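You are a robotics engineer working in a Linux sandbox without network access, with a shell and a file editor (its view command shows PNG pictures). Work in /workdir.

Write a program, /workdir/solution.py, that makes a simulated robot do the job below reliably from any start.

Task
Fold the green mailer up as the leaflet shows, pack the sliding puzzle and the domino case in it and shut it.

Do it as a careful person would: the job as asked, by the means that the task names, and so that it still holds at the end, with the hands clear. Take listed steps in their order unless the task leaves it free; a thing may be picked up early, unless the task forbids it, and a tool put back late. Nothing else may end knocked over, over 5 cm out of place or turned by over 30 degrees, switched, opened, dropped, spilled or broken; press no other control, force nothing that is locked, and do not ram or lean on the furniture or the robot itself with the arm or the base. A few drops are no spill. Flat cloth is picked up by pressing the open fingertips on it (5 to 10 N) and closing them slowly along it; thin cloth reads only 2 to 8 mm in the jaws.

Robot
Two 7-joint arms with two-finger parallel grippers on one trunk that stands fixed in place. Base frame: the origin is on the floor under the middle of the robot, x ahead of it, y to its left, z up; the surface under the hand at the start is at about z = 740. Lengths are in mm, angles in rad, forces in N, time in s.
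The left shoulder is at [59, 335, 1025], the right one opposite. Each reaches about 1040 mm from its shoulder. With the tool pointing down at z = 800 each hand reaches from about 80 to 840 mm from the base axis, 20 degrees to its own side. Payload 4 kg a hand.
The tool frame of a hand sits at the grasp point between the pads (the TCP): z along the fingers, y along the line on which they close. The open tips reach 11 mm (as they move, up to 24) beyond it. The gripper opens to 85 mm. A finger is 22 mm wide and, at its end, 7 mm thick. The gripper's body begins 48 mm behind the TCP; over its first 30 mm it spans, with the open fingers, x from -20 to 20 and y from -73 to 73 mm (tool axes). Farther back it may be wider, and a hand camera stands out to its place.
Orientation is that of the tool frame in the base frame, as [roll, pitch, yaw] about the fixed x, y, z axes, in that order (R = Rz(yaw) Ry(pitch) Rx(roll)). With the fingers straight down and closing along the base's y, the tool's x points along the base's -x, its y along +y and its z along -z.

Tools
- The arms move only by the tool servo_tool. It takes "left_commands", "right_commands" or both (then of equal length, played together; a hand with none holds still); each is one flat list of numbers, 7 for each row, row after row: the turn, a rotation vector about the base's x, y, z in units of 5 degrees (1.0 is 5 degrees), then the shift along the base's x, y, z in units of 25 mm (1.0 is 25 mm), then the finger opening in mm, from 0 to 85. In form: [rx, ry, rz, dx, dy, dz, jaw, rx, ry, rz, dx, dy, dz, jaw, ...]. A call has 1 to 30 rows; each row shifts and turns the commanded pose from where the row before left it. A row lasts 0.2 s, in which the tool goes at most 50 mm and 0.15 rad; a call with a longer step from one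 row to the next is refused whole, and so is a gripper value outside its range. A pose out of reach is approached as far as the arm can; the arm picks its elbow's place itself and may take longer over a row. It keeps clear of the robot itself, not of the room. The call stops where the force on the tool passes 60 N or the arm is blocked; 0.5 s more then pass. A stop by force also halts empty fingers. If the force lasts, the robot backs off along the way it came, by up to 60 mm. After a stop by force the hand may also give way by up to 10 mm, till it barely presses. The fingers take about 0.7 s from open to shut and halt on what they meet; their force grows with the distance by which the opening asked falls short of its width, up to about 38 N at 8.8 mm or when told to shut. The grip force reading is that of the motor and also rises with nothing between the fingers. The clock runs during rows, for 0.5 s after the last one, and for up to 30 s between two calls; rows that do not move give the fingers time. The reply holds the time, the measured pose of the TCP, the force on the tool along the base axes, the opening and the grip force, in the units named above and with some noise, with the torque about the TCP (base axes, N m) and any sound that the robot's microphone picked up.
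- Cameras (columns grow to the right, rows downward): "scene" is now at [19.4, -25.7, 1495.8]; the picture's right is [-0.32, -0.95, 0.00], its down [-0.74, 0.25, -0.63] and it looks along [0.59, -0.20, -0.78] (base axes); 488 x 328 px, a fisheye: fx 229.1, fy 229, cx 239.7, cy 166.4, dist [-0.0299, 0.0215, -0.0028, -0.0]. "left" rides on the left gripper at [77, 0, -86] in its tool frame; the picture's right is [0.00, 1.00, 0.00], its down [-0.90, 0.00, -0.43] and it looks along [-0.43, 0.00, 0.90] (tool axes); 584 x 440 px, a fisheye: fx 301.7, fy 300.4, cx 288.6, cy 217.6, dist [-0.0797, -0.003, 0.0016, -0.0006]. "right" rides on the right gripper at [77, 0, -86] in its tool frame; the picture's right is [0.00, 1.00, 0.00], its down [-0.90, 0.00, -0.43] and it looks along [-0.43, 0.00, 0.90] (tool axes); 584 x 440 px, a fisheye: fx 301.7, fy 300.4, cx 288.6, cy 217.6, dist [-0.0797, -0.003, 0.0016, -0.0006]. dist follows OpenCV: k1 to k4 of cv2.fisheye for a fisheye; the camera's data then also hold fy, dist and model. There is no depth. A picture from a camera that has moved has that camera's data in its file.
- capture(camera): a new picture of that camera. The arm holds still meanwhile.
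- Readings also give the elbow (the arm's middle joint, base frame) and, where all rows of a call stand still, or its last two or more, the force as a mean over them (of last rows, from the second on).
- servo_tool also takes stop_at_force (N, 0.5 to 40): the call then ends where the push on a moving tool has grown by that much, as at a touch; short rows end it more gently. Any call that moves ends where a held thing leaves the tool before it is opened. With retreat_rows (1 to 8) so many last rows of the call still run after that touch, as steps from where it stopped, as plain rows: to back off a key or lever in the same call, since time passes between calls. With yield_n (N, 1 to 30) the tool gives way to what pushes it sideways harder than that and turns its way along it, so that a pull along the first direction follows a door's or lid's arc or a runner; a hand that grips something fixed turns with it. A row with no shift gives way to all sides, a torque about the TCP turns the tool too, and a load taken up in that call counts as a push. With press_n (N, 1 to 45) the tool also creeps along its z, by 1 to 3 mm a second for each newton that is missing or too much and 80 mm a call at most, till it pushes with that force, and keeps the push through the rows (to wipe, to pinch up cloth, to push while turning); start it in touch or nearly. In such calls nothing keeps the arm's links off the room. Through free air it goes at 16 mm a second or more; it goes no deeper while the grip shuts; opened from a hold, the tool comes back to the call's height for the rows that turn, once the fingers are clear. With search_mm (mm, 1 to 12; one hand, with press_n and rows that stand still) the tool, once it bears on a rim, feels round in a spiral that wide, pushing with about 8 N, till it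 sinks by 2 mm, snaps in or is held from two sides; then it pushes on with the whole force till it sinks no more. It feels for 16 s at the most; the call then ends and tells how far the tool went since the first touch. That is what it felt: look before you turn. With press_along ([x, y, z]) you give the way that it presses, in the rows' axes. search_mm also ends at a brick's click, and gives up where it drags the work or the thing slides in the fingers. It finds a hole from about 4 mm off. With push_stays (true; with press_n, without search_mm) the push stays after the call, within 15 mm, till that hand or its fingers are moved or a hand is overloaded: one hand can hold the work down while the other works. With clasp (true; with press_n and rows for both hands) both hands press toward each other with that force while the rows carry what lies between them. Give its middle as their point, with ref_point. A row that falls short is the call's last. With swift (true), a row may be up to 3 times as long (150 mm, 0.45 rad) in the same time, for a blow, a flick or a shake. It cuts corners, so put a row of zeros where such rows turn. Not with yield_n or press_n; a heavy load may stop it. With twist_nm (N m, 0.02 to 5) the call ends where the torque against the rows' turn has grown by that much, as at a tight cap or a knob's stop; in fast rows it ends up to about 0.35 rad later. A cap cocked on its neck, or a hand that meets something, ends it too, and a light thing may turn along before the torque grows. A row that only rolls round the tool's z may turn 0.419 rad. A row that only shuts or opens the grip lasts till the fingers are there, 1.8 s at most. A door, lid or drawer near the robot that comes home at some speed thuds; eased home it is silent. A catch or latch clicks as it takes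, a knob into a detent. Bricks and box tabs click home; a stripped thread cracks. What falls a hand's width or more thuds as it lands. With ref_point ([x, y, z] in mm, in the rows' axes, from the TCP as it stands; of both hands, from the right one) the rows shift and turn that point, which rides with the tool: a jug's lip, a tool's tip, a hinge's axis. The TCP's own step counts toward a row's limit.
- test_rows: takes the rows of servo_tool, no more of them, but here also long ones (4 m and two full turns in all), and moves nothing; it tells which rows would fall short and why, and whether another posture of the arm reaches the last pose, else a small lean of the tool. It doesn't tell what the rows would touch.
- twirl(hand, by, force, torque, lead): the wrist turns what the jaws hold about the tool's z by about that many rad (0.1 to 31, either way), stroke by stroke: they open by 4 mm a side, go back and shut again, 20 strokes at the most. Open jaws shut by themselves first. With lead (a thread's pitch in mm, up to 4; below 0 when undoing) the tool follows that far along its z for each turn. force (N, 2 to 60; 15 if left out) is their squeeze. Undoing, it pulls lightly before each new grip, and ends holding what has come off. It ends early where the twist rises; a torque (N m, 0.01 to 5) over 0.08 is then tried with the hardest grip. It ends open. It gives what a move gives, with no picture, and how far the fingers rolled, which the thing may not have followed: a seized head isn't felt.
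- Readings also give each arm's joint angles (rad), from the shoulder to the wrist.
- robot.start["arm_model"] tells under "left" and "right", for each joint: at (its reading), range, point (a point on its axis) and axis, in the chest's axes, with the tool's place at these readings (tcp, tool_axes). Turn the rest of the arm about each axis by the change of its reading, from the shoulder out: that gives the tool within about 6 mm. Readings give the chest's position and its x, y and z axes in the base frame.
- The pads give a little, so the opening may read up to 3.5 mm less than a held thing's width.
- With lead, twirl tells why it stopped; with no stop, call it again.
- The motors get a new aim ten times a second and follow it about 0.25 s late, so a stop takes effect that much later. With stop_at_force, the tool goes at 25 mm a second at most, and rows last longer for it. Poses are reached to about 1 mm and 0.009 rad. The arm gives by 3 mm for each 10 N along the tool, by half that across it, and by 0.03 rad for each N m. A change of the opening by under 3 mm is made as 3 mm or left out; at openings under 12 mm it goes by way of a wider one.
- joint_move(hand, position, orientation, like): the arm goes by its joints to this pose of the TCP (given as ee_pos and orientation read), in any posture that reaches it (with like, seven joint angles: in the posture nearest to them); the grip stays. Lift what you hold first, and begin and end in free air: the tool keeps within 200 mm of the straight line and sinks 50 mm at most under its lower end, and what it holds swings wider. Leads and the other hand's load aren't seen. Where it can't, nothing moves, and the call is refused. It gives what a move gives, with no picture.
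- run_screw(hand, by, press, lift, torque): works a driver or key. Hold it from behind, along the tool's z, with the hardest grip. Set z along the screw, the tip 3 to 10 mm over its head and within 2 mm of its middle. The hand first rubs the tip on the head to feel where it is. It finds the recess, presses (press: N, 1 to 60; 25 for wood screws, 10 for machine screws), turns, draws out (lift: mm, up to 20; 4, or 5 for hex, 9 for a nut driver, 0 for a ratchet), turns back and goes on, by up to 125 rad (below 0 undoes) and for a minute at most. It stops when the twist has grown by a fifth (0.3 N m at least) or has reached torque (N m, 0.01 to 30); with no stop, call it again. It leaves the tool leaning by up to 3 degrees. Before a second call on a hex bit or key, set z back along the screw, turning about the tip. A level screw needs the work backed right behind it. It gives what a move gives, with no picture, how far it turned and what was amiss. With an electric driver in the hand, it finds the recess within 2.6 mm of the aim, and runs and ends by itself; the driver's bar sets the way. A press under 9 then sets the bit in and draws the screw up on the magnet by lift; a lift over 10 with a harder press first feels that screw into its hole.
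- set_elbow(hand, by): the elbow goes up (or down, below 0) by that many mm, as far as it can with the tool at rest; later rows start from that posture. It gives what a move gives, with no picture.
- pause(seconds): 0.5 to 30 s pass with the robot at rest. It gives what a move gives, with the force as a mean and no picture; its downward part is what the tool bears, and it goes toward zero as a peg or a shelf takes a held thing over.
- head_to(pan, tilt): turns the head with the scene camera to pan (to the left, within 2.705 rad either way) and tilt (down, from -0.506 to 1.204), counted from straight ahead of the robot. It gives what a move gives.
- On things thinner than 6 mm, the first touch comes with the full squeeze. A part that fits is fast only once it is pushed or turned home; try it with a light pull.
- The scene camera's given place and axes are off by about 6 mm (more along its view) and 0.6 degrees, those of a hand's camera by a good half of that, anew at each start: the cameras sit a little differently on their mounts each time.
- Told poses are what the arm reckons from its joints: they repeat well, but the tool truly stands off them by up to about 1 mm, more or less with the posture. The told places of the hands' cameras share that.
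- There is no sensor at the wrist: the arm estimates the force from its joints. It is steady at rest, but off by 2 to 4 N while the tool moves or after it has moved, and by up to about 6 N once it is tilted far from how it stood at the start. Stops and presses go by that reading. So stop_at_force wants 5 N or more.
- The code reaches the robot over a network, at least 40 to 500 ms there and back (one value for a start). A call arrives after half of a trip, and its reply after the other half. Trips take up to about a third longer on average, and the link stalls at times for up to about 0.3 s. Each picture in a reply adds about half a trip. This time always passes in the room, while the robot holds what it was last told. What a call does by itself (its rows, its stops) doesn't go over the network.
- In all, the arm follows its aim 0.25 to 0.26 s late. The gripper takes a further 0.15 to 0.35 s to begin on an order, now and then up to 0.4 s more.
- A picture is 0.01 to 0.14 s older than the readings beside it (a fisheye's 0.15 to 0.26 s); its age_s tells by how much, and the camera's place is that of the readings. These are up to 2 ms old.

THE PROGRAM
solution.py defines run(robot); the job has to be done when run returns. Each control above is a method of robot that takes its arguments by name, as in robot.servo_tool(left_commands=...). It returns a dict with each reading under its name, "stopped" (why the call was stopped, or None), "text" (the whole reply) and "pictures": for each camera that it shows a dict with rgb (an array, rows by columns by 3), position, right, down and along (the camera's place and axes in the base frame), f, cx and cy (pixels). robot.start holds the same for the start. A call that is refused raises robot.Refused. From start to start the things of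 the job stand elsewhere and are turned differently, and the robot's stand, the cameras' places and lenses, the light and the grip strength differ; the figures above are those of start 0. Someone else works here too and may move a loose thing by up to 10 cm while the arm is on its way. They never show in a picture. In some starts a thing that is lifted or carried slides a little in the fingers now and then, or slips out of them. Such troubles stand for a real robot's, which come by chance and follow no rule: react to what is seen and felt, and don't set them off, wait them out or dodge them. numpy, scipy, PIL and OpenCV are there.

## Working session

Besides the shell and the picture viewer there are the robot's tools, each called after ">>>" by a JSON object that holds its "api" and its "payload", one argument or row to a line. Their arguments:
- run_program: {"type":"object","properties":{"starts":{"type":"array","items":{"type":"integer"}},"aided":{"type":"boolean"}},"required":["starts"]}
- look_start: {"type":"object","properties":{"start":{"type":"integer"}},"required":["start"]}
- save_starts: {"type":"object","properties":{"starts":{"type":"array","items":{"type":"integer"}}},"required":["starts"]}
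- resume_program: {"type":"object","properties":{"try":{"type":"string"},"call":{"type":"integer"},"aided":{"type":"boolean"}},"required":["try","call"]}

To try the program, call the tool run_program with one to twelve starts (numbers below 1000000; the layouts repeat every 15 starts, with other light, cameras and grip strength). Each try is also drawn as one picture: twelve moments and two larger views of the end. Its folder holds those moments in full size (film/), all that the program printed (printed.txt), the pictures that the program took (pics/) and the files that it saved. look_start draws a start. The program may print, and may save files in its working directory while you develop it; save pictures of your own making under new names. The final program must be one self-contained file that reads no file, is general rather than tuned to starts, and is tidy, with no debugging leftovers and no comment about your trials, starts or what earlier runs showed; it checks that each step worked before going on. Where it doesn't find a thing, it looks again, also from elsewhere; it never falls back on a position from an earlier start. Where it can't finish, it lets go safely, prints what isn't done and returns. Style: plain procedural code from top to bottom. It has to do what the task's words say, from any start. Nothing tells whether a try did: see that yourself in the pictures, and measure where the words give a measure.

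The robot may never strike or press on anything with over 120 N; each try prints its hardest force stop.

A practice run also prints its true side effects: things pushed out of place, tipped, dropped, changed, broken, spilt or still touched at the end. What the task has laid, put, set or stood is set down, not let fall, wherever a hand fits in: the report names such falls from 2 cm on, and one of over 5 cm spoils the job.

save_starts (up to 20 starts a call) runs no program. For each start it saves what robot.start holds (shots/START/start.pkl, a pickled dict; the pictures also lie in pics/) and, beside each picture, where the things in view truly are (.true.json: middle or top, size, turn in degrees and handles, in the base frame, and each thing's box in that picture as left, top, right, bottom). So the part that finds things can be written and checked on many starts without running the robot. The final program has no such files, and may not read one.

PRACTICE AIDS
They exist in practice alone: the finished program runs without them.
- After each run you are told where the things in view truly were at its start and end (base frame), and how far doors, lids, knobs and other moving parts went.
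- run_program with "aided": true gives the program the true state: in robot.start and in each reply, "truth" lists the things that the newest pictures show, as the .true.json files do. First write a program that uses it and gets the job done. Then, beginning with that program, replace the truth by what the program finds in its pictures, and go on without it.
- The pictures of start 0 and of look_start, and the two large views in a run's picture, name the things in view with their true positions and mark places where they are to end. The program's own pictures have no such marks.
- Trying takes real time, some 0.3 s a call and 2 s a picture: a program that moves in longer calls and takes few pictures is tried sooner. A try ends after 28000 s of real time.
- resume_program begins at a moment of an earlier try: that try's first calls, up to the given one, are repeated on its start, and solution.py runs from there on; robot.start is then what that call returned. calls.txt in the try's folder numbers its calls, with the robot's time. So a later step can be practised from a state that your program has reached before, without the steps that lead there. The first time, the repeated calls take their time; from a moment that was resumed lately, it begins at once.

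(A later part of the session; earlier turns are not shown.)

```bash
cd /workdir && cat src/30_see.py src/35_items.py src/40_look.py
```

```text
# ---------------------------------------------------------------- seeing the mailer

def project(shot, points, mount=None):
    """Pixels of base-frame points; mount is the shift and turn by which the camera sits off its told place."""
    mount = S.mount[shot.name] if mount is None else mount
    d = ((points - shot.position) @ shot.axes.T - mount[:3]) @ cv2.Rodrigues(np.radians(mount[3:]))[0]
    r = np.hypot(d[..., 0], d[..., 1]) + 1e-9
    t = np.arctan2(r, d[..., 2])
    bent = t * np.polyval([*shot.dist[::-1], 1], t * t)
    return shot.centre + shot.focal * d[..., :2] * (bent / r)[..., None]


def sample(image, pixels):
    """The image's values at the given pixels; zero outside it."""
    flat = pixels.reshape(-1, 2).astype(np.float32)
    grid = np.resize(flat, (len(flat) // 1000 + 1, 1000, 2))
    values = cv2.remap(image, grid, None, cv2.INTER_LINEAR).reshape(-1, *image.shape[2:])
    return values[:len(flat)].reshape(*pixels.shape[:-1], *image.shape[2:])


def as_shot(name, picture):
    """A picture with its camera's data, and maps of the green and of the black hands, which may hide some of it."""
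    rgb = cv2.GaussianBlur(np.asarray(picture["rgb"], np.float32), (0, 0), 0.7)
    excess = rgb[..., 1] - (rgb[..., 0] + rgb[..., 2]) / 2
    green = (excess > 0.15 * rgb[..., 1] + 1.5) & (rgb[..., 1] > 1.08 * rgb[..., 0]) & (rgb[..., 1] > rgb[..., 2])
    green = cv2.morphologyEx(green.astype(np.uint8), cv2.MORPH_CLOSE, np.ones((5, 5))) > 0
    hidden = ~green & (rgb.mean(axis=-1) < 0.28 * np.percentile(rgb.mean(axis=-1), 90))
    return SimpleNamespace(
        name=name, rgb=rgb, excess=excess, green=green.astype(np.float32), hidden=hidden.astype(np.float32),
        position=np.array(picture["position"]), axes=np.array([picture["right"], picture["down"], picture["along"]]),
        focal=np.array([picture["f"], picture["fy"]]), centre=np.array([picture["cx"], picture["cy"]]),
        dist=list(picture["dist"]))


def rim_points():
    """Points along every panel's outline: the panel, the flat coordinates, and the outline's direction there."""
    rows = []
    for index, (_, _, _, outline) in enumerate(PANELS.values()):
        corners = np.array(outline, float)
        for a, b in zip(corners, np.roll(corners, -1, axis=0)):
            length = np.linalg.norm(b - a)
            count = max(1, round(length / 4))
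            rows += [(index, *(a + (b - a) * k / count), *(b - a) / length, k == 0) for k in range(count)]
    rows = np.array(rows)
    flat = np.zeros(len(rows))
    return rows[:, 0].astype(int), np.c_[rows[:, 1:3], flat], np.c_[rows[:, 3:5], flat], rows[:, 5] > 0


RIM_PANEL, RIM_POINT, RIM_WAY, RIM_CORNER = rim_points()
UNKNOWNS = ["x", "y", "yaw"] + CREASES + [(hand, k) for hand in HANDS for k in range(6)]


def known_state():
    return np.array([*S.origin[:2], S.yaw, *(S.angles[name] for name in CREASES), *S.mount["left"], *S.mount["right"]])


def keep_state(state):
    S.origin, S.yaw = np.array([*state[:2], TABLE]), float(state[2])
    S.angles = dict(zip(CREASES, map(float, state[3:])))
    S.mount.update(left=state[-12:-6], right=state[-6:])


def rim_pixels(shot, state, along=0.0):
    """Where the outline of each panel's nearer face falls in a picture."""
    places = folded(dict(zip(CREASES, state[3:]))).values()
    turns = about_z(state[2]) @ np.array([turn for turn, _ in places])
    shifts = np.array([shift for _, shift in places]) @ about_z(state[2]).T + [*state[:2], TABLE]
    facing = np.sign(np.sum((shot.position - shifts) * turns[:, :, 2], axis=1))
    shifts += turns[:, :, 2] * facing[:, None] * CARD / 2
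    points = np.einsum("nij,nj->ni", turns[RIM_PANEL], RIM_POINT + along * RIM_WAY) + shifts[RIM_PANEL]
    return project(shot, points, {"left": state[-12:-6], "right": state[-6:]}.get(shot.name))


def silhouette(shot, pixels):
    mask = np.zeros(shot.green.shape, np.uint8)
    for index in range(len(PANELS)):
        cv2.fillPoly(mask, [np.round(pixels[RIM_PANEL == index] * 16).astype(np.int32)], 1, shift=4)
    return mask.astype(np.float32)


def match_edges(shot, state, reach):
    """Pair the model's silhouette with green edges: the points, their normals, the edges, and the share found."""
    pixels = rim_pixels(shot, state)
    way = rim_pixels(shot, state, 1.0) - pixels
    normal = way[:, ::-1] * [1, -1] / (np.linalg.norm(way, axis=1, keepdims=True) + 1e-9)
    mask = silhouette(shot, pixels)
    ahead, behind = sample(mask, pixels + 2.5 * normal), sample(mask, pixels - 2.5 * normal)
    normal *= np.sign(behind - ahead)[:, None]
    in_view = np.all((pixels > 8) & (pixels < np.array(mask.shape[::-1]) - 8), axis=1)
    clear = sample(mask, pixels + 6 * normal) < 0.1
    covered = (sample(shot.hidden, pixels - 4 * normal) > 0.5) & (sample(shot.hidden, pixels + 4 * normal) > 0.5)
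    chosen = np.flatnonzero((np.abs(behind - ahead) > 0.9) & in_view & clear & ~covered & ~RIM_CORNER)
    pixels, normal = pixels[chosen], normal[chosen]
    steps = np.arange(-reach - 3, reach + 3.1, 0.5)
    lines = pixels[:, None] + steps[None, :, None] * normal[:, None]
    green, excess = sample(shot.green, lines), sample(shot.excess, lines)
    drop = np.maximum(excess[:, 4:-8] - excess[:, 8:-4], 0) * ((green[:, :-12] > 0.7) & (green[:, 12:] < 0.3))
    steps = steps[6:-6]
    peak = steps[np.argmax(drop / (1 + (steps / reach) ** 2), axis=1)]
    weight = drop ** 2 * (np.abs(steps - peak[:, None]) <= 2)
    found = weight.sum(axis=1) > 0
    offset = weight[found] @ steps / weight[found].sum(axis=1)
    edges = pixels[found] + offset[:, None] * normal[found]
    return chosen[found], normal[found], edges, np.sum(np.abs(offset) < 2.5) / max(len(chosen), 40)


def fit(shots, state, spread, widest=24):
    """Adjust the unknowns named in spread, each held to its present value that loosely, to the green edges."""
    free = [UNKNOWNS.index(name) for name in spread]
    prior, stiffness = state[free], 1 / np.array(list(spread.values()), float) ** 2
    state = state.copy()
    for reach in np.minimum([24, 24, 16, 16, 10, 10, 6, 6, 4, 4], widest):
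        matrix, pull, shares = np.diag(stiffness), stiffness * (prior - state[free]), []
        for shot in shots:
            points, normal, edges, share = match_edges(shot, state, reach)
            pixels = rim_pixels(shot, state)[points]
            miss = np.sum((edges - pixels) * normal, axis=1)
            slopes = np.array([np.sum((rim_pixels(shot, state + 0.1 * np.eye(len(state))[k])[points] - pixels)
                                      * normal, axis=1) / 0.1 for k in free])
            weight = 1 / (1 + (3 * miss / reach) ** 2) ** 2 / reach
            matrix += (slopes * weight) @ slopes.T
            pull += (slopes * weight) @ miss
            shares.append(share)
        state[free] += np.linalg.solve(matrix, pull)
    return state, min(shares)


def overlap(shot, state):
    """How well the model covers the green of a picture and nothing else."""
    return np.sum(silhouette(shot, rim_pixels(shot, state)) * (shot.green + shot.hidden / 2 - 0.5))


def search_place(shot, state, reach, turn):
    """The place and yaw, within the given ranges, at which the model lies best on the green."""
    places = folded(dict(zip(CREASES, state[3:])))
    points = []
    for name, (_, _, _, outline) in PANELS.items():
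        corners = np.c_[outline, np.zeros(len(outline))]
        points += [(0.85 * corners + 0.15 * corners.mean(axis=0)) @ places[name][0].T + places[name][1]]
    points = np.vstack(points)
    shifts = np.arange(-reach, reach + 1, 12)
    grid = np.array([(state[0] + dx, state[1] + dy, TABLE) for dx in shifts for dy in shifts])
    green, candidates = cv2.GaussianBlur(shot.green, (0, 0), 3), []
    for yaw in state[2] + np.arange(-turn, turn + 1, 6):
        cover = sample(green, project(shot, grid[:, None] + points @ about_z(yaw).T)).sum(axis=1)
        candidates += [np.r_[grid[k, :2], yaw, state[3:]] for k in np.argsort(-cover)[:4]]
    return max(candidates, key=lambda candidate: overlap(shot, candidate))


def search_angles(shot, state, ranges):
    """Try each named crease through its range and keep the angle that covers the green best."""
    for name, (low, high) in ranges.items():
        k = UNKNOWNS.index(name)
        trials = [np.r_[state[:k], angle, state[k + 1:]] for angle in np.arange(low, high + 1, 5)]
        state = max([state] + trials, key=lambda trial: overlap(shot, trial) - 3 * abs(trial[k] - state[k]))
    return state


# ---------------------------------------------------------------- seeing the table and the things to pack

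def plan_view(shot, x, y, yaw, reach, height, scale):
    """The picture as it lies on a level plane around x, y; columns run along yaw, scale mm a pixel."""
    steps = np.arange(-reach, reach + 1, scale)
    grid = np.stack([*np.meshgrid(steps, steps), np.zeros((len(steps), len(steps)))], axis=-1)
    return sample(shot.rgb, project(shot, grid @ about_z(yaw).T + [x, y, TABLE + height])) + 8


def table_edge(shot, y):
    """The x of the table's near edge, where the grey top gives way to the redder floor; None if it doesn't show."""
    colour = np.log(plan_view(shot, 470, y, 0, 200, 0, 1))[:, 50:-50]
    bare = (colour[..., 1] - (colour[..., 0] + colour[..., 2]) / 2 < 0.12) & (colour.max(axis=-1) > np.log(24))
    redness = colour[..., 0] - colour[..., 2]
    drop = cv2.blur(redness, (8, 1))[:, :-10] - cv2.blur(redness, (8, 1))[:, 10:]
    usable = cv2.erode(bare.astype(np.uint8), np.ones((3, 23)))[:, 5:-5] > 0
    score = np.sum(np.clip(drop, -0.25, 0.25) * usable, axis=0) / np.maximum(usable.sum(axis=0), 60)
    return 324.5 + np.argmax(score) if score.max() > 0.1 else None


def item_print(name, scale):
    """What an item's top looks like: how blue for the puzzle, how dark for the domino case."""
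    x, y = np.meshgrid(*(np.arange(-size // 2 + 2, size // 2 - 1) for size in ITEMS[name]))
    if name == "sliding puzzle":
        yellow = (np.round(x / 15.5) + np.round(y / 15.5)) % 2
        pattern = np.where(np.maximum(abs(x), abs(y)) > 23, 1, -yellow)
    else:
        pips = [(-10, -31), (10, -31), (-10, -11), (10, -11), (-10, 11), (0, 21), (10, 31)]
        pattern = sum(np.hypot(x - a, y - b) < 3 for a, b in pips) + 0.7 * (y == 0) * (abs(x) < 17)
    return cv2.GaussianBlur(pattern.astype(np.float32), (0, 0), 1.2)[::scale, ::scale]


def item_match(view, name, scale):
    """How well an item's print matches a plan view at best, and how many mm from the view's middle."""
    if name == "sliding puzzle":
        feature = (view[..., 2] - view[..., 0]) / (view[..., 2] + view[..., 0])
    else:
        grey = view.mean(axis=-1)
        feature = 1 - grey / cv2.morphologyEx(grey, cv2.MORPH_CLOSE, np.ones((10 // scale | 1,) * 2))
    pattern = item_print(name, scale)
    contrast = cv2.matchTemplate(feature, pattern, cv2.TM_CCOEFF) / (pattern.var() * pattern.size)
    score = cv2.matchTemplate(feature, pattern, cv2.TM_CCOEFF_NORMED) * (contrast > 0.08)
    _, best, _, place = cv2.minMaxLoc(score)
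    return best, (np.array(place) - (np.array(score.shape[::-1]) - 1) / 2) * scale


def find_item(shot, name, x, y, reach, height):
    """An item's x, y and the yaw of its width, if it lies near x, y with its top at that height."""
    period = 90 if name == "sliding puzzle" else 360
    best, yaw = 0, 0
    for turns, reach, scale in ((np.arange(0, period, 7.5), reach + 50, 2), (np.arange(-6, 7), 56, 1)):
        matches = [(*item_match(plan_view(shot, x, y, yaw + turn, reach, height, scale), name, scale), yaw + turn)
                   for turn in turns]
        best, shift, yaw = max(matches, key=lambda match: match[0])
        x, y = [x, y] + about_z(yaw)[:2, :2] @ shift
    S.best = best
    return np.array([x, y, yaw]) if best > 0.62 else None


# ---------------------------------------------------------------- looking about

def take(camera):
    return as_shot(camera, call("capture", camera=camera)["pictures"][camera])


def look(hand, ranges):
    """Fit the mailer's place, and the creases within their ranges, to a new picture. Tells whether it matched."""
    shot = take(hand)
    spread = {"x": 10, "y": 10, "yaw": 5, **{name: 3 for name in CREASES if S.angles[name]}}
    spread.update(dict.fromkeys(ranges, 12))
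    starts = (known_state(), search_angles(shot, known_state(), ranges))
    fits = [fit([shot], start, spread, widest) for start in starts for widest in (8, 24)]
    if max(share for _, share in fits) < 0.75:
        fits.append(fit([shot], search_angles(shot, search_place(shot, starts[1], 144, 48), ranges), spread))
    state, share = max(fits, key=lambda found: overlap(shot, found[0]) + 1500 * found[1])
    if share > 0.55:
        keep_state(state)
    return share > 0.55


def inspect(hand, ranges=None):
    """Look at the mailer from where a free hand is, and if need be from higher up and from aside."""
    pose = S.aim[hand]
    for shift in ([0, 0, 0], [0, 0, 70], [-50, -60 * SIDE[hand], 90]):
        if any(shift):
            move(hand, within_reach(hand, shifted(pose, shift)))
        if look(hand, ranges or {}):
            return
    raise Trouble("the mailer can't be made out")


def hover(hand, x, y, height, spin):
    """Bring a hand upright and open over a place, or as near to it as it reaches."""
    move(hand, within_reach(hand, np.array([x, y, TABLE + height, spin, 0, 0, 85])))


def find_blank():
    """Find the flat blank, and from several views of it how the hand cameras sit on their mounts."""
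    for y in (170, 20, 320, 170):
        hover("right", 500, -350, 260, 180)
        hover("left", 570, y, 270, 180)
        shot = take("left")
        start = np.r_[570, y, -90, np.zeros(len(UNKNOWNS) - 3)]
        spread = {"x": 20, "y": 20, "yaw": 10}
        state, share = fit([shot], search_place(shot, start, 240, 180), spread)
        if share < 0.5:
            continue
        keep_state(state)
        x, y, _ = to_base([0, 50, 0])
        shots = []
        for height, spin in ((230, 180), (150, 270), (230, 360)):
            hover("left", x, y, height, spin)
            shots.append(take("left"))
        hover("left", 480, 480, 260, 215)
        for height, spin in ((200, 0), (230, 180)):
            hover("right", x, min(y - 60, 60), height, spin)
            shots.append(take("right"))
        spread.update({(hand, k): 3.5 if k < 3 else 0.35 for hand in HANDS for k in range(6)})
        state, share = fit(shots, state, spread)
        if share > 0.6:
            keep_state(state)
            return shots
    raise Trouble("the flat mailer wasn't found")


def search_item(name, places):
    """Look for an item from above the given places, and then from all round them."""
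    x, y = places[0]
    for x, y in [*places, (x + 120, y), (x - 80, y - 130), (x - 80, y + 130), (620, -170), (620, -330), (620, 0)]:
        hover("right", x, y, 250, 180)
        found = find_item(take("right"), name, x, y, 280, ITEM_HEIGHT + 3)
        if found is not None:
            return found
    raise Trouble(f"the {name} wasn't found")


def survey():
    """Find the blank, the table's edge and the items, and choose where along the edge to fold."""
    hover("right", 500, -350, 260, 180)
    for hand in HANDS:
        settle_arm(hand)
    edges = [table_edge(shot, shot.position[1]) for shot in find_blank()]
    if edges.count(None) > 2:
        raise Trouble("the table's edge wasn't found")
    S.edge = np.median([edge for edge in edges if edge is not None])
    S.items = {name: search_item(name, [(640, -170)]) for name in ITEMS}
    swept = np.vstack([RIM_POINT @ about_z(yaw).T + [S.edge + x, 0, 0] for x, yaw in ((72, -65), (25, -90))])
    for S.work_y in range(200, 251, 10):
        if all(np.hypot(swept[:, 0] - x, swept[:, 1] + S.work_y - y).min() > 75 for x, y, _ in S.items.values()):
            break
    hover("right", 480, -250, 260, 180)
```

```bash
cd /workdir && cat src/50_tray.py
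```

```text
# ---------------------------------------------------------------- sliding the blank to the table's edge

def drag(shift):
    """Slide the blank under a pressing finger; it lags a little behind."""
    pose = np.r_[to_base([0, -10, 0]), 215, 0, 0, 0]
    move("left", above(pose, 60))
    hold_flat("left", pose, 12)
    move("left", shifted(S.aim["left"], shift * (1.12 + 5 / np.linalg.norm(shift))), 4)
    lift_off("left", 60)
    S.origin = S.origin + shift


def swivel(turn, pivot):
    """Turn the blank by pushing the edge of its left side flap round the point where it pivots."""
    way, centre = np.sign(turn), to_base(pivot)
    start = to_base([-195, 71 * way, -0.5]) - centre
    path = []
    for angle in np.linspace(0, turn + 2.3 * way, 12):
        point = centre + about_z(angle) @ start
        path.append(np.r_[point, 450 + S.yaw + angle, np.clip((420 - point[0]) / 10, 0, 12), 0, 0])
    move("left", [above(path[0], 100), above(path[0], 10)])
    move("left", path[0], 4)
    move("left", path[1:], 8)
    move("left", above(path[-1], 60))
    S.origin, S.yaw = centre + about_z(turn) @ (S.origin - centre), S.yaw + turn


def view_from_above(ranges=None):
    move("left", within_reach("left", np.r_[to_base([0, -10, 170]), max(270 + S.yaw, 180), 0, 0, 0]))
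    inspect("left", ranges)


def slide_to_edge(tolerance):
    """Lay the blank aslant with its front wall over the table's edge, where a finger gets under it."""
    goal, yaw, pivot = np.array([S.edge + 72, S.work_y, TABLE]), -65, [60, 55, 0]
    for _ in range(12):
        if abs(wrap(yaw - S.yaw)) > 0.8 * tolerance:
            shift = goal + about_z(yaw) @ pivot - to_base(pivot)
            shift[0] = min(shift[0] + 20, 0)
            if np.linalg.norm(shift) > 40:
                drag(shift)
            else:
                swivel(np.clip(wrap(yaw - S.yaw), -40, 65), pivot)
        elif np.linalg.norm(goal - S.origin) > tolerance:
            drag(goal - S.origin)
        else:
            return
        view_from_above()
    raise Trouble("the blank doesn't slide into place")


# ---------------------------------------------------------------- the front and back walls

def start_back_crease():
    """Hold the back wall down and swing the front of the blank up, so that the lid stands off the table after."""
    def under(v, z, u=-35):
        return at(u, v, z, 270, 280, 50)

    def arc(a):
        r, u = between([(0, 160, -35), (60, 150, -20), (90, 145, -20)], a)
        return under(54.6 - r * cos(a) - 8 * sin(a), r * sin(a) - 8 * cos(a), u)

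    view_from_above()
    for _ in range(3):
        slide_to_edge(5)
        park("right", *FROM_FRONT)
        holding = at(0, 90, 0, 450, 90, 17, 85)
        move("left", above(holding, 150))
        hold_flat("left", holding, 20)
        move("right", [under(-150, 100), under(-145, -25), under(-110, -25), arc(0)])
        sweep("right", arc, 0, 92)
        sweep("right", arc, 92, 20, 25)
        move("right", [under(-150, 60), at(120, -130, 140, 270, 290, 20)])
        lift_off("left", 150)
        move("left", [at(0, 0, 150, 450, jaw=85), at(0, 0, 70, 450, jaw=85)])
        move("left", at(0, 0, 2, 450, jaw=85), 8)
        move("left", at(0, 0, 170, 450, jaw=85))
        S.angles["back wall"] = 38
        inspect("left", {"back wall": (0, 60)})
        if S.angles["back wall"] > 28:
            return
    raise Trouble("the lid doesn't stay up from the table")


def fold_back_wall():
    """Hold the base down and push the back wall far past upright, since the card springs back."""
    keys = [(35, 120, 325, 165, 78), (45, 95, 315, 160, 78), (55, 88, 305, 158, 78), (75, 56, 290, 158, 72),
            (90, 52, 280, 158, 65), (115, 50, 260, 160, 55), (150, 50, 245, 165, 45)]

    def push(a):
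        r, *stance = between(keys, a)
        return touch("back wall", {"back wall": a}, -66, 54.6 + r, *stance)

    for dwell in (15, 30, 30):
        park("left", *BEHIND_LID)
        park("right", *FROM_FRONT)
        move("left", [at(-150, 170, 120, 320, 170, 76), at(-150, 170, 44, 320, 170, 76)])
        holding = at(0, -40, 0, 270, 270, 54, 85)
        move("right", [at(120, -50, 110, 270, 280, 40, 85), above(holding, 50)])
        hold_flat("right", holding, 20)
        move("left", at(-68, 160, 44, 320, 165, 76), 20)
        sweep("left", push, 35, 156)
        wait(dwell)
        sweep("left", push, 156, 70)
        move("left", behind(S.aim["left"], 100))
        lift_off("right", 0)
        move("right", [at(0, -70, 50, 270, 270, 54, 85), at(200, -70, 140, 270, 290, 20)])
        move("left", [above(S.aim["left"], 100), at(-160, 0, 170, 270)])
        S.angles.update({"back wall": 84, "left back ear": -10, "right back ear": -10})
        view_from_above({"back wall": (35, 100)})
        if S.angles["back wall"] > 75:
            return
    raise Trouble("the back wall doesn't stay up")


def fold_front_wall():
    """Hold the base down and push the front wall from below, likewise far past upright."""
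    keys = [(-20, -35, 54, 285, 50), (20, -35, 48, 285, 50), (60, -20, 45, 300, 55), (100, 12, 45, 320, 55),
            (170, 18, 47, 330, 50)]

    def push(a):
        u, r, *stance = between(keys, a)
        return touch("front wall", {"front wall": a}, u, -54.6 - r, 270, *stance)

    for dwell in (15, 30, 30):
        slide_to_edge(12)
        park("right", *FROM_FRONT)
        holding = at(-28, 14, 0, 270, 270, 4, 85)
        move("left", above(holding, 120))
        hold_flat("left", holding, 25)
        move("right", [at(120, -140, 120, 270, 285, 30), at(-35, -145, 50, 270, 285, 50),
                       at(-35, -145, -25, 270, 285, 50), push(-20)])
        sweep("right", push, -20, 165)
        wait(dwell)
        sweep("right", push, 165, 65)
        move("right", [behind(S.aim["right"], 50), at(200, -120, 140, 270, 300, 20)])
        lift_off("left", 100)
        park("right", 0)
        S.angles.update({"front wall": 84, "left front ear": -10, "right front ear": -10})
        view_from_above({"front wall": (0, 100)})
        if S.angles["front wall"] > 72:
            return
    raise Trouble("the front wall doesn't stay up")


# ---------------------------------------------------------------- holding the mailer by its front wall

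def grip_pose(hand, jaw=0, v=-54.6):
    s = SIDE[hand]
    return at(22 * s, v, 30, 270 - 270 * s, 90 - 90 * s, 18, jaw)


def holds_card(hand):
    return 1.2 < opening(hand) < 6


def release(hand):
    move(hand, [with_jaw(above(S.aim[hand], 2), 40)] * 3)
    move(hand, above(S.aim[hand], 170))


def hold(hand):
    """Pinch the front wall with this hand, unless it does so already, and stand the other one aside."""
    if holds_card(hand):
        return
    park(hand, 270 - 270 * SIDE[hand])
    if holds_card(OTHER[hand]):
        release(OTHER[hand])
    park(OTHER[hand])
    for _ in range(3):
        move(hand, above(grip_pose(hand, 50, -105), 150))
        inspect(hand)
        move(hand, above(grip_pose(hand, 50, -60), 60))
        move(hand, grip_pose(hand, 50, -60), 20)
        move(hand, [grip_pose(hand, 20, -57), *[grip_pose(hand)] * 4], 5)
        if holds_card(hand):
            S.angles["front wall"] = 90
            return
        release(hand)
    raise Trouble("the front wall can't be gripped")


def carry(x, y):
    """Slide the mailer to x, y with the right hand, square to the table's edge, and see where it is then."""
    hold("right")
    S.origin, S.yaw = np.array([x, y, TABLE]), -90.0
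    if not move("right", grip_pose("right"), 10, carrying=True):
        S.origin[:2] += (S.aim["right"] - grip_pose("right"))[:2]
    move("left", at(-170, -30, 170, 270))
    inspect("left")
    if not holds_card("right") or not stands_at(x, y):
        park("left")
        release("right")


def stands_at(x, y):
    return np.hypot(*(S.origin[:2] - [x, y])) < 10 and abs(S.yaw + 90) < 4


def hold_at(hand, x, y):
    """Have the mailer stand at x, y and be held by this hand."""
    for _ in range(4):
        if not stands_at(x, y):
            carry(x, y)
        hold(hand)
        if stands_at(x, y):
            return
    raise Trouble("the mailer can't be moved into place")


# ---------------------------------------------------------------- the ears and the side walls

def fold_ear(hand, name):
    s, end = SIDE[hand], 1 if "back" in name else -1

    def push(a):
        toward, lean = between([(0, 0, 55), (90, 0, 55), (170, -28 * end, 40)], a)
        return touch(name, {"back wall": 83, "front wall": 90, name: a}, 121 * s, 74 * end,
                     270, 90 - s * (90 - toward), lean)

    beside = shifted(push(-25), about_z(S.yaw) @ [0, 16 * end, 0])
    move(hand, [behind(beside, 70), beside, push(-25)])
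    sweep(hand, push, -25, 164)
    wait(3)
    sweep(hand, push, 164, 65)
    move(hand, behind(S.aim[hand], 70))
    S.angles[name] = 92


def fold_ears(hand):
    """Turn both ears of this hand's side in, while the other hand holds the mailer."""
    s, ears = SIDE[hand], [f"{hand} front ear", f"{hand} back ear"]
    for _ in range(3):
        hold_at(OTHER[hand], S.edge + 25, S.work_y)
        park(hand, *FROM_SIDE[hand])
        move(hand, at(190 * s, -60, 150, 270, 90 - 90 * s, 45))
        fold_ear(hand, ears[0])
        move(hand, [at(190 * s, 20, 90, 270, 90 - 90 * s, 55), at(190 * s, 105, 80, 270, 90 - 90 * s, 55)])
        fold_ear(hand, ears[1])
        move(hand, at(170 * s, -30, 170, 270, 90 - 90 * s, 15, 85))
        inspect(hand, dict.fromkeys(ears, (-15, 95)))
        if min(S.angles[name] for name in ears) > 45:
            S.angles.update(dict.fromkeys(ears, 92))
            return
    raise Trouble(f"the {hand} ears don't stay in")


def straighten_back_wall():
    """The side walls only roll in over the ears when the back wall stands about upright."""
    def push(a):
        return touch("back wall", {"back wall": a}, 70, 100.6, 270, 20, 58)

    hold_at("left", S.edge + 25, S.work_y)
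    park("right", *FROM_SIDE["right"])
    move("right", [at(190, 105, 100, 270, 0, 55), behind(push(55), 70), push(55)])
    sweep("right", push, 55, 100, 8)
    wait(3)
    sweep("right", push, 100, 70, 5)
    move("right", behind(S.aim["right"], 70))


def raise_right_wall():
    """Get under the right side flap where it overhangs the table and stand it up."""
    def push(a):
        r, v, *stance = between([(15, 48, -44, 300, 50), (40, 48, -44, 320, 56), (70, 50, -43, 335, 56),
                                 (90, 52, -42, 340, 55)], a)
        return touch("right outer wall", {"right outer wall": a}, 88.2 + r, v, 270, *stance)

    before = shifted(push(-20), about_z(S.yaw) @ [0, -35, 0])
    park("right")
    move("right", [above(before, 120), before, push(-20)], 30)
    sweep("right", push, -20, 90)
    wait(3)
    move("right", [push(70), at(160, -40, 45, 270, 345, 56), at(260, -40, 80, 270, 345, 56)], 20)


def raise_left_wall():
    """The same on the left, where the arm has to come from the flap's end."""
    def corner_at(u, v, z, toward, lean):
        pose = at(u, v, z, toward + 180, toward, lean)
        return shifted(pose, -11 * axes(pose)[:, 0])

    path = [corner_at(*key) for key in (
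        (-240, -42, -10, 208, 62), (-205, -42, -10, 208, 62), (-203, -40, 20, 204, 62), (-185, -25, 45, 192, 65),
        (-155, -10, 45, 180, 65), (-128, 0, 42, 180, 65), (-105, 0, 48, 180, 65), (-89, 0, 52, 180, 62))]
    park("left", *AT_FLAP_END)
    move("left", [above(path[0], 120), path[0]])
    move("left", path[1:], 13)
    wait(3)
    move("left", [*path[6:3:-1], corner_at(-260, 0, 80, 180, 60)], 25)


def roll_wall(hand):
    """Roll the inner wall over the ears with the open fingers as a vee, and press its tabs into their slots."""
    s = SIDE[hand]
    keys = [(185, 78, 76, 20), (150, 84, 76, 32), (122, 90, 74, 46), (94, 96, 66, 58), (66, 94, 52, 62),
            (48, 78, 38, 62), (42, 57, 26, 56), (44, 36, 10, 46), (54, 20, 0, 35.5), (60, 15, 0, 29.5),
            (69, 18, 8, 20.7), (76, 16.5, 5, 13.6), (80.3, 15, 0, 9.2)]
    path = [at(s * (u + jaw / 2 * cos(lean)), -4, z - jaw / 2 * sin(lean), 270, 90 - 90 * s, lean, jaw)
            for u, z, lean, jaw in keys]
    park(hand, *FROM_SIDE[hand])
    move(hand, [behind(path[0], 70), path[0]])
    move(hand, path[1:7], 10)
    move(hand, path[7:10], 8)
    move(hand, [*path[10:], path[-1], path[-1]], 4)
    move(hand, at(85 * s, 30, 24, 270, 270, 36, path[-1][6]), 6)
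    bear_down(hand, 44, force(hand), sink=12)
    move(hand, np.r_[measured(hand)[:3], S.aim[hand][3:]], 8)
    set_jaw(hand, 34)
    move(hand, [behind(S.aim[hand], 40), at(85 * s, -4, 110, 270, 270, 10, 34)])


def side_wall(hand):
    return [f"{hand} {part}" for part in ("outer wall", "wall top", "inner wall")]


def fold_side_wall(hand):
    """Fold this hand's side wall until it stands locked, while the other hand holds the mailer."""
    s, parts, outer = SIDE[hand], side_wall(hand), f"{hand} outer wall"
    for _ in range(3):
        if S.angles[outer] < 30:
            hold_at(OTHER[hand], S.edge + 25, S.work_y)
            raise_left_wall() if hand == "left" else raise_right_wall()
            S.angles[outer] = 50
        if hand == "left":
            park(hand)
            hold_at("right", max(S.edge + 25, 540), 150)
        hold(OTHER[hand])
        roll_wall(hand)
        move(hand, at(170 * s, -30, 170, 270, 90 - 90 * s, 15, 85))
        S.angles.update(dict.fromkeys(parts, 90))
        inspect(hand, dict.fromkeys(parts, (0, 90)))
        if S.angles[outer] > 78:
            S.angles.update(dict.fromkeys(parts, 90))
            move(hand, at(85 * s, -4, 110, 270))
            press_on(hand, at(85 * s, -4, 66, 270), 32)
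            lift_off(hand, 100)
            return
    raise Trouble(f"the {hand} side wall doesn't lock")
```

```bash
cd /workdir && cat src/60_pack.py src/70_lid.py src/90_run.py
```

```text
# ---------------------------------------------------------------- packing

def grasp_pose(name):
    """The best pose, down at the table, for taking an item across its width.

    The hand leans toward its camera, as it must in the box to keep off the lid, and further where reach needs it.
    """
    x, y, yaw = S.items[name]
    to_shoulder = np.array([59 - x, -335 - y]) / np.hypot(59 - x, -335 - y)
    choices = []
    for turn in (0, 90, 180, 270) if name == "sliding puzzle" else (90, 270):
        spin = 40 + wrap(yaw + turn - 40)
        side = np.array([cos(spin), sin(spin)])
        for extra in range(25):
            pose = np.r_[x, y, TABLE, spin, 12 * side + extra * to_shoulder, ITEMS[name][0] + 22]
            if not overreach("right", above(pose, 80)).any():
                break
        cost = 8 * extra + 0.1 * abs(spin - 130) + 200 * (pose[4:6] @ side < 9)
        cost += max(0, 230 - np.linalg.norm([x, y] + 110 * side - S.origin[:2]))
        for other in S.items.values():
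            gaps = [np.linalg.norm([x, y] + way * 45 * axes(pose)[:2, 1] - other[:2]) for way in (1, -1)]
            cost += 0 if other is S.items[name] else 3 * max(0, 80 - min(gaps))
        choices.append((cost, pose))
    return min(choices, key=lambda choice: choice[0])[1]


def holds_item(name):
    return abs(opening("right") - ITEMS[name][0] + 1) < 3.5


def feel_down(pose):
    """Lower the right hand toward a pose until it touches. Tells how far above the pose that was."""
    move("right", above(pose, 16), 5, stop_at_force=8) and move("right", above(pose, -3), 2, stop_at_force=8)
    return measured("right")[2] - pose[2]


def pick(name):
    """Take an item off the board or the table. Tells how far the hand leans toward its camera."""
    for _ in range(6):
        x, y, _ = S.items[name]
        hover("right", x - 10, y, 150, 180)
        found = find_item(take("right"), name, x, y, 130, ITEM_HEIGHT + 3)
        S.items[name] = search_item(name, [(x, y)]) if found is None else found
        pose = grasp_pose(name)
        move("right", [within_reach("right", above(pose, 150)), above(pose, 80)])
        found = find_item(take("right"), name, *pose[:2], 30, ITEM_HEIGHT + 4)
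        if found is not None and np.linalg.norm(found[:2] - pose[:2]) < 12:
            pose[:4] = *found[:2], TABLE, pose[3] + wrap(found[2] - pose[3], 90)
            frame = axes(pose)
            pose[2] += 11 * abs(frame[2, 0]) + (pose[6] / 2 + 5) * abs(frame[2, 1])
            move("right", above(pose, 32), 25)
            clearance = feel_down(pose)
            if clearance < 10:
                move("right", above(pose, max(clearance, 0) + 3), 5)
                set_jaw("right", ITEMS[name][0] - 7)
                if holds_item(name):
                    return pose[4] * cos(pose[3]) + pose[5] * sin(pose[3])
                set_jaw("right", pose[6])
        move("right", within_reach("right", above(S.aim["right"], 120)))
    raise Trouble(f"the {name} can't be picked up")


def packing_pose(u, v, z, pitch, jaw):
    """A pose with the fingers closing from left to right. Near a side wall the hand has to lean away from it."""
    roll = np.interp(u, [-35, -10, 20, 40, 100], [13, 0, 0, -10, 0])
    return at(u, v, z + abs(roll) / 3, 270, np.degrees(np.arctan2(-pitch, roll)), np.hypot(pitch, roll), jaw)


def set_down(name, pose):
    """Lower a held item until it rests, let go and draw back. Tells whether it was held all the way down."""
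    if feel_down(pose) > 16 and holds_item(name):
        move("right", above(pose, 90), 20, carrying=True)
        return False
    held = holds_item(name)
    move("right", above(np.r_[measured("right")[:3], S.aim["right"][3:]], 0.5))
    set_jaw("right", ITEMS[name][0] + 6)
    move("right", behind(S.aim["right"], 90), 20)
    return held


def carry_in(name, pitch, u):
    """Bring the held item to the mailer, see how it sits in the fingers, and set it down inside at u."""
    jaw = S.aim["right"][6]
    inspect("left")
    beside = packing_pose(250, 10, 50, pitch, jaw)
    lifted = within_reach("right", above(S.aim["right"], 40))
    if not (move("right", [lifted, packing_pose(310, 10, 50, pitch, jaw), beside], 25, carrying=True)
            and holds_item(name)):
        return False
    held = find_item(take("right"), name, *beside[:2], 20, 50 + ITEM_HEIGHT - 5)
    if held is not None:
        goal = packing_pose(u, 3 - to_box([*held[:2], 0])[1] + 10, 7, pitch, jaw)
        outside = packing_pose(170, 0, 95, pitch, jaw)
        if move("right", [outside, above(goal, 88), above(goal, 50)], 25, carrying=True) and set_down(name, goal):
            return True
        if not holds_item(name) or not move("right", outside, 25, carrying=True):
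            return False
    set_down(name, above(beside, -45))
    return False


def in_box(name):
    """Where an item lies in the mailer, as u, v and turn; None if it isn't seen there."""
    move("right", [above(S.aim["right"], max(0, TABLE + 100 - S.aim["right"][2])), packing_pose(10, 0, 130, 12, 85)])
    inspect("right")
    found = find_item(take("right"), name, *S.origin[:2], 60, ITEM_HEIGHT + CARD)
    if found is None:
        return None
    u, v, _ = to_box([*found[:2], 0])
    turn = wrap(found[2] - S.yaw, 90 if name == "sliding puzzle" else 180)
    return (u, v, turn) if abs(u) < 65 and abs(v) < 35 else None


def set_straight(name, place, u):
    """Take up an item that has slipped into the mailer and set it down properly at u."""
    width = ITEMS[name][0]
    pose = packing_pose(place[0], np.clip(place[1], -3, 12), 7, 12, width + 12) + [0, 0, 0, place[2], 0, 0, 0]
    move("right", [above(pose, 88), above(pose, 50)], 25)
    if feel_down(pose) < 10:
        move("right", above(np.r_[measured("right")[:3], pose[3:]], 3))
        set_jaw("right", width - 7)
        goal = packing_pose(u, 3 - place[1] + np.clip(place[1], -3, 12), 7, 12, width - 7)
        if holds_item(name) and move("right", [above(S.aim["right"], 12), above(goal, 12)], 6, carrying=True):
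            return set_down(name, goal)
        set_jaw("right", width + 6)
    move("right", behind(S.aim["right"], 90), 20)
    return False


def leave_box():
    """Take the right hand out to the side, round the lid's wing."""
    move("right", packing_pose(240, -10, 130, 12, 85))


def pack(name, u):
    """Put an item into the mailer at u, and fetch it again if it slips. Tells where it lies then."""
    if not stands_at(S.edge + 80, 200):
        hold_at("right", S.edge + 80, 200)
    if holds_card("right"):
        release("right")
    move("left", at(-240, -30, 200, 270))
    for _ in range(6):
        placed = carry_in(name, pick(name), u)
        x, y = S.aim["right"][:2]
        place = in_box(name)
        for _ in range(3):
            if place and not placed and abs(place[2]) < 35:
                placed = set_straight(name, place, u)
                place = in_box(name)
        if place:
            del S.items[name]
            return place
        leave_box()
        S.items[name] = search_item(name, [(x, min(y, 0))])
    raise Trouble(f"the {name} doesn't get into the mailer")


def pack_puzzle():
    """Set the puzzle down in the mailer and push it to the right, short of where the lid's wing comes in."""
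    def pusher(u):
        return at(u, v, 9, 270, 304, 14)

    u, v, _ = pack("sliding puzzle", 13)
    for _ in range(4):
        if u > 30:
            leave_box()
            return
        start = pusher(u - 28 - 24)
        move("right", [above(start, 90), above(start, 80), above(start, 20)], 25)
        move("right", [start, pusher(33 - 28 - 14)], 4)
        move("right", [start, above(start, 90)], 20)
        u, v, _ = in_box("sliding puzzle") or (0, 0, 0)
    raise Trouble("the puzzle doesn't slide aside")


def pack_domino_case():
    pack("domino case", -35)
    leave_box()


# ---------------------------------------------------------------- the lid

def fold_wing(hand):
    """Crimp a wing against the upright lid between the open fingers."""
    s, name = SIDE[hand], f"{hand} wing"

    def crimp(u, v, jaw):
        return at(s * u, v + jaw / 2, 124, 270 - 90 * s, 90 - 90 * s, 75, jaw)

    keys = [(120, 82, 0), (118, 52, 0), (106, 30, 14), (88, 14, 58), (66, 11, 56), (48, 21, 39), (37, 36, 21.5),
            (34, 42, 15)]
    for dwell in (3, 15, 15):
        hold_at(OTHER[hand], max(575, S.edge + 70), 160)
        park(hand, 270 - 90 * s)
        path = [crimp(*key) for key in keys]
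        move(hand, [above(behind(path[0], 60), 40), path[0]])
        move(hand, path[1:], 10)
        wait(dwell)
        move(hand, crimp(50, -8, 72), 15)
        move(hand, behind(S.aim[hand], 110))
        release(OTHER[hand])
        park(OTHER[hand])
        S.angles[name] = 94
        move(hand, [at(u * s, -30, 200, 270 - 90 * s, jaw=85) for u in (170, 70)])
        inspect(hand, {name: (-15, 110)})
        if S.angles[name] > 87:
            return
    raise Trouble(f"the {name} doesn't stay folded")


def lid_point(name, lid, tuck, v, out=0.0):
    """The v and z of a point on the lid or its tuck flap."""
    return on_panel(name, {"back wall": 90, "lid": lid, "tuck": tuck}, 0, v, out)[1:]


def over_lid(v, z, lean, jaw):
    """A pose over the mailer's middle, the fingers closing from front to back, by the tip of the front one."""
    return at(0, v + jaw / 2 * cos(lean), z + jaw / 2 * sin(lean), 360, 270, lean, jaw)


def steady_mailer():
    """Hold the mailer down by the top of its right wall, with the camera facing the lid's side."""
    inspect("right")
    park("right", 180)
    pose = at(86.5, -4, 65.8, 180, 0, 78, 60)
    pose = shifted(pose, 11 * axes(pose)[:, 0])
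    move("right", above(behind(pose, 30), 40))
    press_on("right", pose, 14)


def bend_tuck():
    """Pinch the tuck flap and bend it forward. It has to keep some spring, which holds the lid shut."""
    def pinch(lid, tuck, jaw=0):
        return at(0, *lid_point("tuck", lid, tuck, 247), 360, 270, lid + tuck, jaw)

    for _ in range(3):
        lid, tuck = S.angles["lid"], S.angles["tuck"]
        move("left", [at(-150, 70, 290, 360, jaw=60), behind(pinch(lid, tuck, 60), 80), pinch(lid, tuck, 60)])
        move("left", [pinch(lid, tuck, jaw) for jaw in (30, 10, 0, 0, 0, 0)])
        if holds_card("left"):
            sweep("left", lambda a: pinch(-25 * a / 118, a), tuck, 118, 15)
            wait(4)
            move("left", [pinch(-20, 95), pinch(-10, 72)], 15)
            S.angles.update(lid=-6, tuck=67)
        set_jaw("left", 40)
        move("left", behind(S.aim["left"], 60))
        if look("right", {"lid": (-20, 20), "tuck": (0, 90)}) and S.angles["tuck"] > 52:
            return
    raise Trouble("the tuck flap doesn't stay bent")


def shut_lid():
    """Bring the lid down with the back finger while the front one steers the tuck flap inside the front wall."""
    def on_lid(lid, from_edge, lean, jaw):
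        v, z = lid_point("lid", lid, 0, 223 - from_edge, CARD / 2)
        return over_lid(v - jaw * cos(lean), z - jaw * sin(lean), lean, jaw)

    def on_both(lid, tuck):
        front = lid_point("tuck", lid, tuck, 261, CARD / 2)
        span = lid_point("lid", lid, tuck, 188, CARD / 2) - front
        return over_lid(*front, np.degrees(np.arctan2(span[1], span[0])), np.linalg.norm(span))

    for _ in range(3):
        move("left", [at(0, -40, 260, 360, 270, 45, 85), over_lid(15, 245, 0, 85), over_lid(15, 154, 0, 85)])
        move("left", [on_lid(0, 16, 0, 85), on_lid(20, 20, 0, 85), on_lid(38, 28, -4, 85), on_lid(52, 35, -12, 85)], 12)
        for stretch in ([(52, 66), (52, 88), (52, 110)], [(59, 110)], [(67, 109)]):
            move("left", [on_both(*angles) for angles in stretch], 6)
        move("left", on_lid(70, 35, 20, 62), 6)
        move("left", over_lid(-82, 72, 5, 60), 8)
        move("left", over_lid(-84, 62, 0, 60), 3)
        move("left", above(S.aim["left"], 150))
        S.angles.update(lid=90, tuck=90)
        wait(3)
        inspect("left", {"lid": (50, 90), "tuck": (55, 90)})
        look("right", {"lid": (50, 90), "tuck": (55, 100)})
        if S.angles["lid"] > 85:
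            lift_off("right", 20)
            move("right", behind(S.aim["right"], 60))
            return
    raise Trouble("the lid doesn't stay shut")


def close_mailer():
    park("left", 360)
    steady_mailer()
    if S.angles["tuck"] < 52:
        bend_tuck()
    shut_lid()


# ---------------------------------------------------------------- the job

def begin(robot):
    S.robot, S.reply = robot, robot.start
    S.aim = dict.fromkeys(HANDS, np.array([0, 0, 0, 180.0]))
    S.aim = {hand: measured(hand) for hand in HANDS}
    S.mount = {hand: np.zeros(6) for hand in HANDS}
    S.origin, S.yaw, S.angles = np.array([570, 150, TABLE]), -90.0, dict.fromkeys(CREASES, 0.0)


def clear_hands():
    for hand in HANDS:
        park(hand)


def let_go(hand):
    """Set down an item that the hand may hold, open the fingers and draw the hand back."""
    S.aim[hand] = measured(hand, S.aim[hand][6])
    if opening(hand) > max(S.aim[hand][6] + 4, 30):
        move(hand, above(S.aim[hand], TABLE - S.aim[hand][2]), 5, stop_at_force=8)
    set_jaw(hand, min(opening(hand) + 12, 85))
    try:
        move(hand, behind(S.aim[hand], 70), 20)
        move(hand, within_reach(hand, above(S.aim[hand], max(0, TABLE + 240 - S.aim[hand][2]))), 20)
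    except Trouble:
        settle_arm(hand)


def attempt(step, arguments, creases):
    """Do a step. Where it fails, let go, look at the mailer and its creases afresh, and try twice more."""
    for tries in range(3):
        try:
            if tries:
                clear_hands()
                view_from_above(dict.fromkeys(creases, (0, 95)))
            step(*arguments)
            return True
        except (Trouble, S.robot.Refused) as trouble:
            print("Trouble:", trouble)
            for hand in HANDS:
                with suppress(Trouble, S.robot.Refused):
                    let_go(hand)
    return False


STEPS = [
    ("find the mailer and the items", survey, [], []),
    ("start the back crease", start_back_crease, [], ["back wall"]),
    ("fold the back wall", fold_back_wall, [], ["back wall"]),
    ("fold the front wall", fold_front_wall, [], ["front wall"]),
    *((f"fold the {hand} ears", fold_ears, [hand], [f"{hand} front ear", f"{hand} back ear"]) for hand in HANDS),
    ("straighten the back wall", straighten_back_wall, [], ["back wall"]),
    *((f"fold the {hand} side wall", fold_side_wall, [hand], side_wall(hand)) for hand in ("right", "left")),
    ("pack the sliding puzzle", pack_puzzle, [], []),
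    ("pack the domino case", pack_domino_case, [], []),
    *((f"fold the {hand} wing", fold_wing, [hand], [f"{hand} wing"]) for hand in HANDS),
    ("shut the lid", close_mailer, [], ["lid", "tuck"]),
    ("clear the hands", clear_hands, [], [])]


def run(robot):
    begin(robot)
    for index, (_, *step) in enumerate(STEPS):
        if not attempt(*step):
            print("Not done:", ", ".join(what for what, *_ in STEPS[index:]))
            return
    print("The mailer is folded, packed and shut.")
```

```bash
cd /workdir && python3 terse.py 052_start23 | tail -5 | cut -c1-300; python3 terse.py 052_start25 | head -12 | cut -c1-400; grep -n -E "^\[(3[4-9][0-9]|4[01][0-9])\]" runs/052_start23/notes.txt | cut -c1-330
```

```text
    [455] left [0.065, 1.292, -0.632, 0.271, 0.469, 2.049, 1.244] [632.1 227.4 876.8 273.8  25.    1.5  85. ]
    [455] right [-0.04, 0.836, -0.941, 1.047, 0.641, 1.525, 2.468] [ 596.7 -133.8  980.   183.6    0.     0.    84.3]
    [457]   ! let_go left hand out of reach, approached as far as the arm can: row 1 (row 1: joint 6 at its end (1 is at the should
    [461] GAVE UP
    [462] end [567.8 165.3] -86.4 fw=88/89 bw=92/91 lid=87/91 tuck=101/89 lfe=92 lbe=93 low=89/90 lwt=91/94 liw=90/86 lw=96 rfe=93 rbe=92 row=89/90 rwt=92/93 riw=90/86 rw=96/95
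##### runs/052_start25

[0  and the items 0s]
[22 he back crease 38s]  24:view_from 569,79,-85  35:view_from 568,218,-89  41:view_from 541,184,-68  51:view_from 532,201,-69  69:start_bac 531,202,-69
[69  the back wall 132s]  92:view_from 530,200,-69
[92 the front wall 196s]  111:view_from 537,203,-67
[111  the left ears 254s]  117:hold 536,203,-67  123:carry 483,198,-90  139:fold_ears 481,198,-91
[139 the right ears 319s]  147:hold 486,198,-91  166:fold_ears 487,199,-92
[166  the back wall 386s]
[173 ight side wall 404s]  CLICK  CLICK  199:fold_side 485,197,-92 <<True [1.3, -0.0, -0.6] rwt=90/82>>
[209 left side wall 472s]  217:hold 481,199,-92 <<True [-1.3, -4.1, -0.7] >>  231:carry 537,148,-91  CLICK  CLICK
    [238]   ! roll_wall stopped in row 9 (left hand): the held thing left the tool; the commanded pose is now the measured one  249:fold_side 536,147,-90 <<True [1.4, -4.2, -0.5] >>
60:[343] fold_wing>inspect l True 1.00 [575.  161.8] -90.0 err [-0.8  1. ] 0.0 fw=89/90 bw=92/91 lfe=92/90 lbe=93/90 low=90/90 lwt=90/94 liw=90/86 lw=97/96 rfe=92 rbe=92 row=89 rwt=91/94 riw=90
61:[343] ===== fold the right wing t 860.4
62:[349] hold>inspect l True 0.95 [574.  160.3] -89.9 err [ 0.7 -0. ] 0.1 fw=89/90 bw=91 lfe=92/90 lbe=93/90 low=89/90 lwt=90/94 liw=90/86 lw=97/96 rfe=92/90 rbe=92 row=89 rwt=91/94 riw=90
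63:[365] fold_wing>inspect r True 0.96 [574.7 156.5] -89.6 err [4.5 1.7] 0.4 fw=89/90 bw=91/90 lfe=92 lbe=93 low=89 lwt=90/94 liw=90 lw=97/96 rfe=92/90 rbe=92/90 row=91/90 rwt=91/93 riw=90/86 rw=97/95
64:[365] ===== shut the lid t 929.8
65:[368] steady_mailer>inspect r True 0.97 [574.7 156.2] -89.5 err [4.8 1.6] 0.5 fw=89/90 bw=91/90 lfe=92 lbe=93 low=89 lwt=90/94 liw=90 lw=97/96 rfe=92/90 rbe=92/90 row=91/90 rwt=91/93 riw=90/86 rw=97/95
66:[376] TROUBLE the right hand met nothing to press on ['attempt:1309', 'close_mailer:1268', 'steady_mailer:1211', 'press_on:275']
67:[376] left [-0.665, 0.735, -0.895, 1.173, 0.55, 1.473, 1.424] [582.7 456.6 980.  270.4   0.    0.   40. ]
68:[376] right [-0.436, 1.73, -1.262, 1.475, -0.012, 0.49, 1.852] [570.7  71.7 802.6  90.5   0.6 -78.   60. ]
69:[388] view_from_above>inspect l True 0.94 [572.5 162.7] -89.5 err [ 0.3 -0.5] 0.5 fw=88/90 bw=92/90 lfe=92 lbe=93 low=89 lwt=90/94 liw=90/86 lw=97/96 rfe=92/90 rbe=92 row=88/90 rwt=91/93 riw=90/86 rw=96/95
70:[391] steady_mailer>inspect r True 0.89 [575.5 161.1] -91.9 err [1.9 2.6] -1.9 fw=88 bw=90 lfe=92 lbe=93/90 low=88/90 lwt=90/94 liw=90/86 lw=97/96 rfe=92 rbe=92/90 row=89/90 rwt=91/93 riw=90/86 rw=96/95
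71:[407] close_mailer>bend_tuck r True 0.87 [575.7 162. ] -90.1 err [1.  1.7] -0.1 fw=89/90 bw=90/89 lid=-7/-6 tuck=68/67 lfe=92 lbe=93 low=90 lwt=90/94 liw=90 lw=96/96 rfe=92/90 rbe=92/90 row=90/90 rwt=91/93 riw=90/86 rw=96/95
72:[418] shut_lid>inspect l True 0.96 [569.1 160.8] -86.9 err [5.2 0.8] 0.1 fw=89/89 bw=92/91 lid=73/91 tuck=101/89 lfe=92 lbe=93 low=85 lwt=90/94 liw=90 lw=96/96 rfe=92/90 rbe=92/90 row=92/90 rwt=91/93 riw=90/86 rw=96/95
73:[419] close_mailer>shut_lid r True 0.87 [570.5 164.8] -86.8 err [1.3 2.4] 0.2 fw=89/89 bw=93/91 lid=87/91 tuck=101/89 lfe=92 lbe=93 low=89 lwt=90/94 liw=90 lw=96/96 rfe=92/90 rbe=92/90 row=91/90 rwt=91/93 riw=90/86 rw=96/95
```

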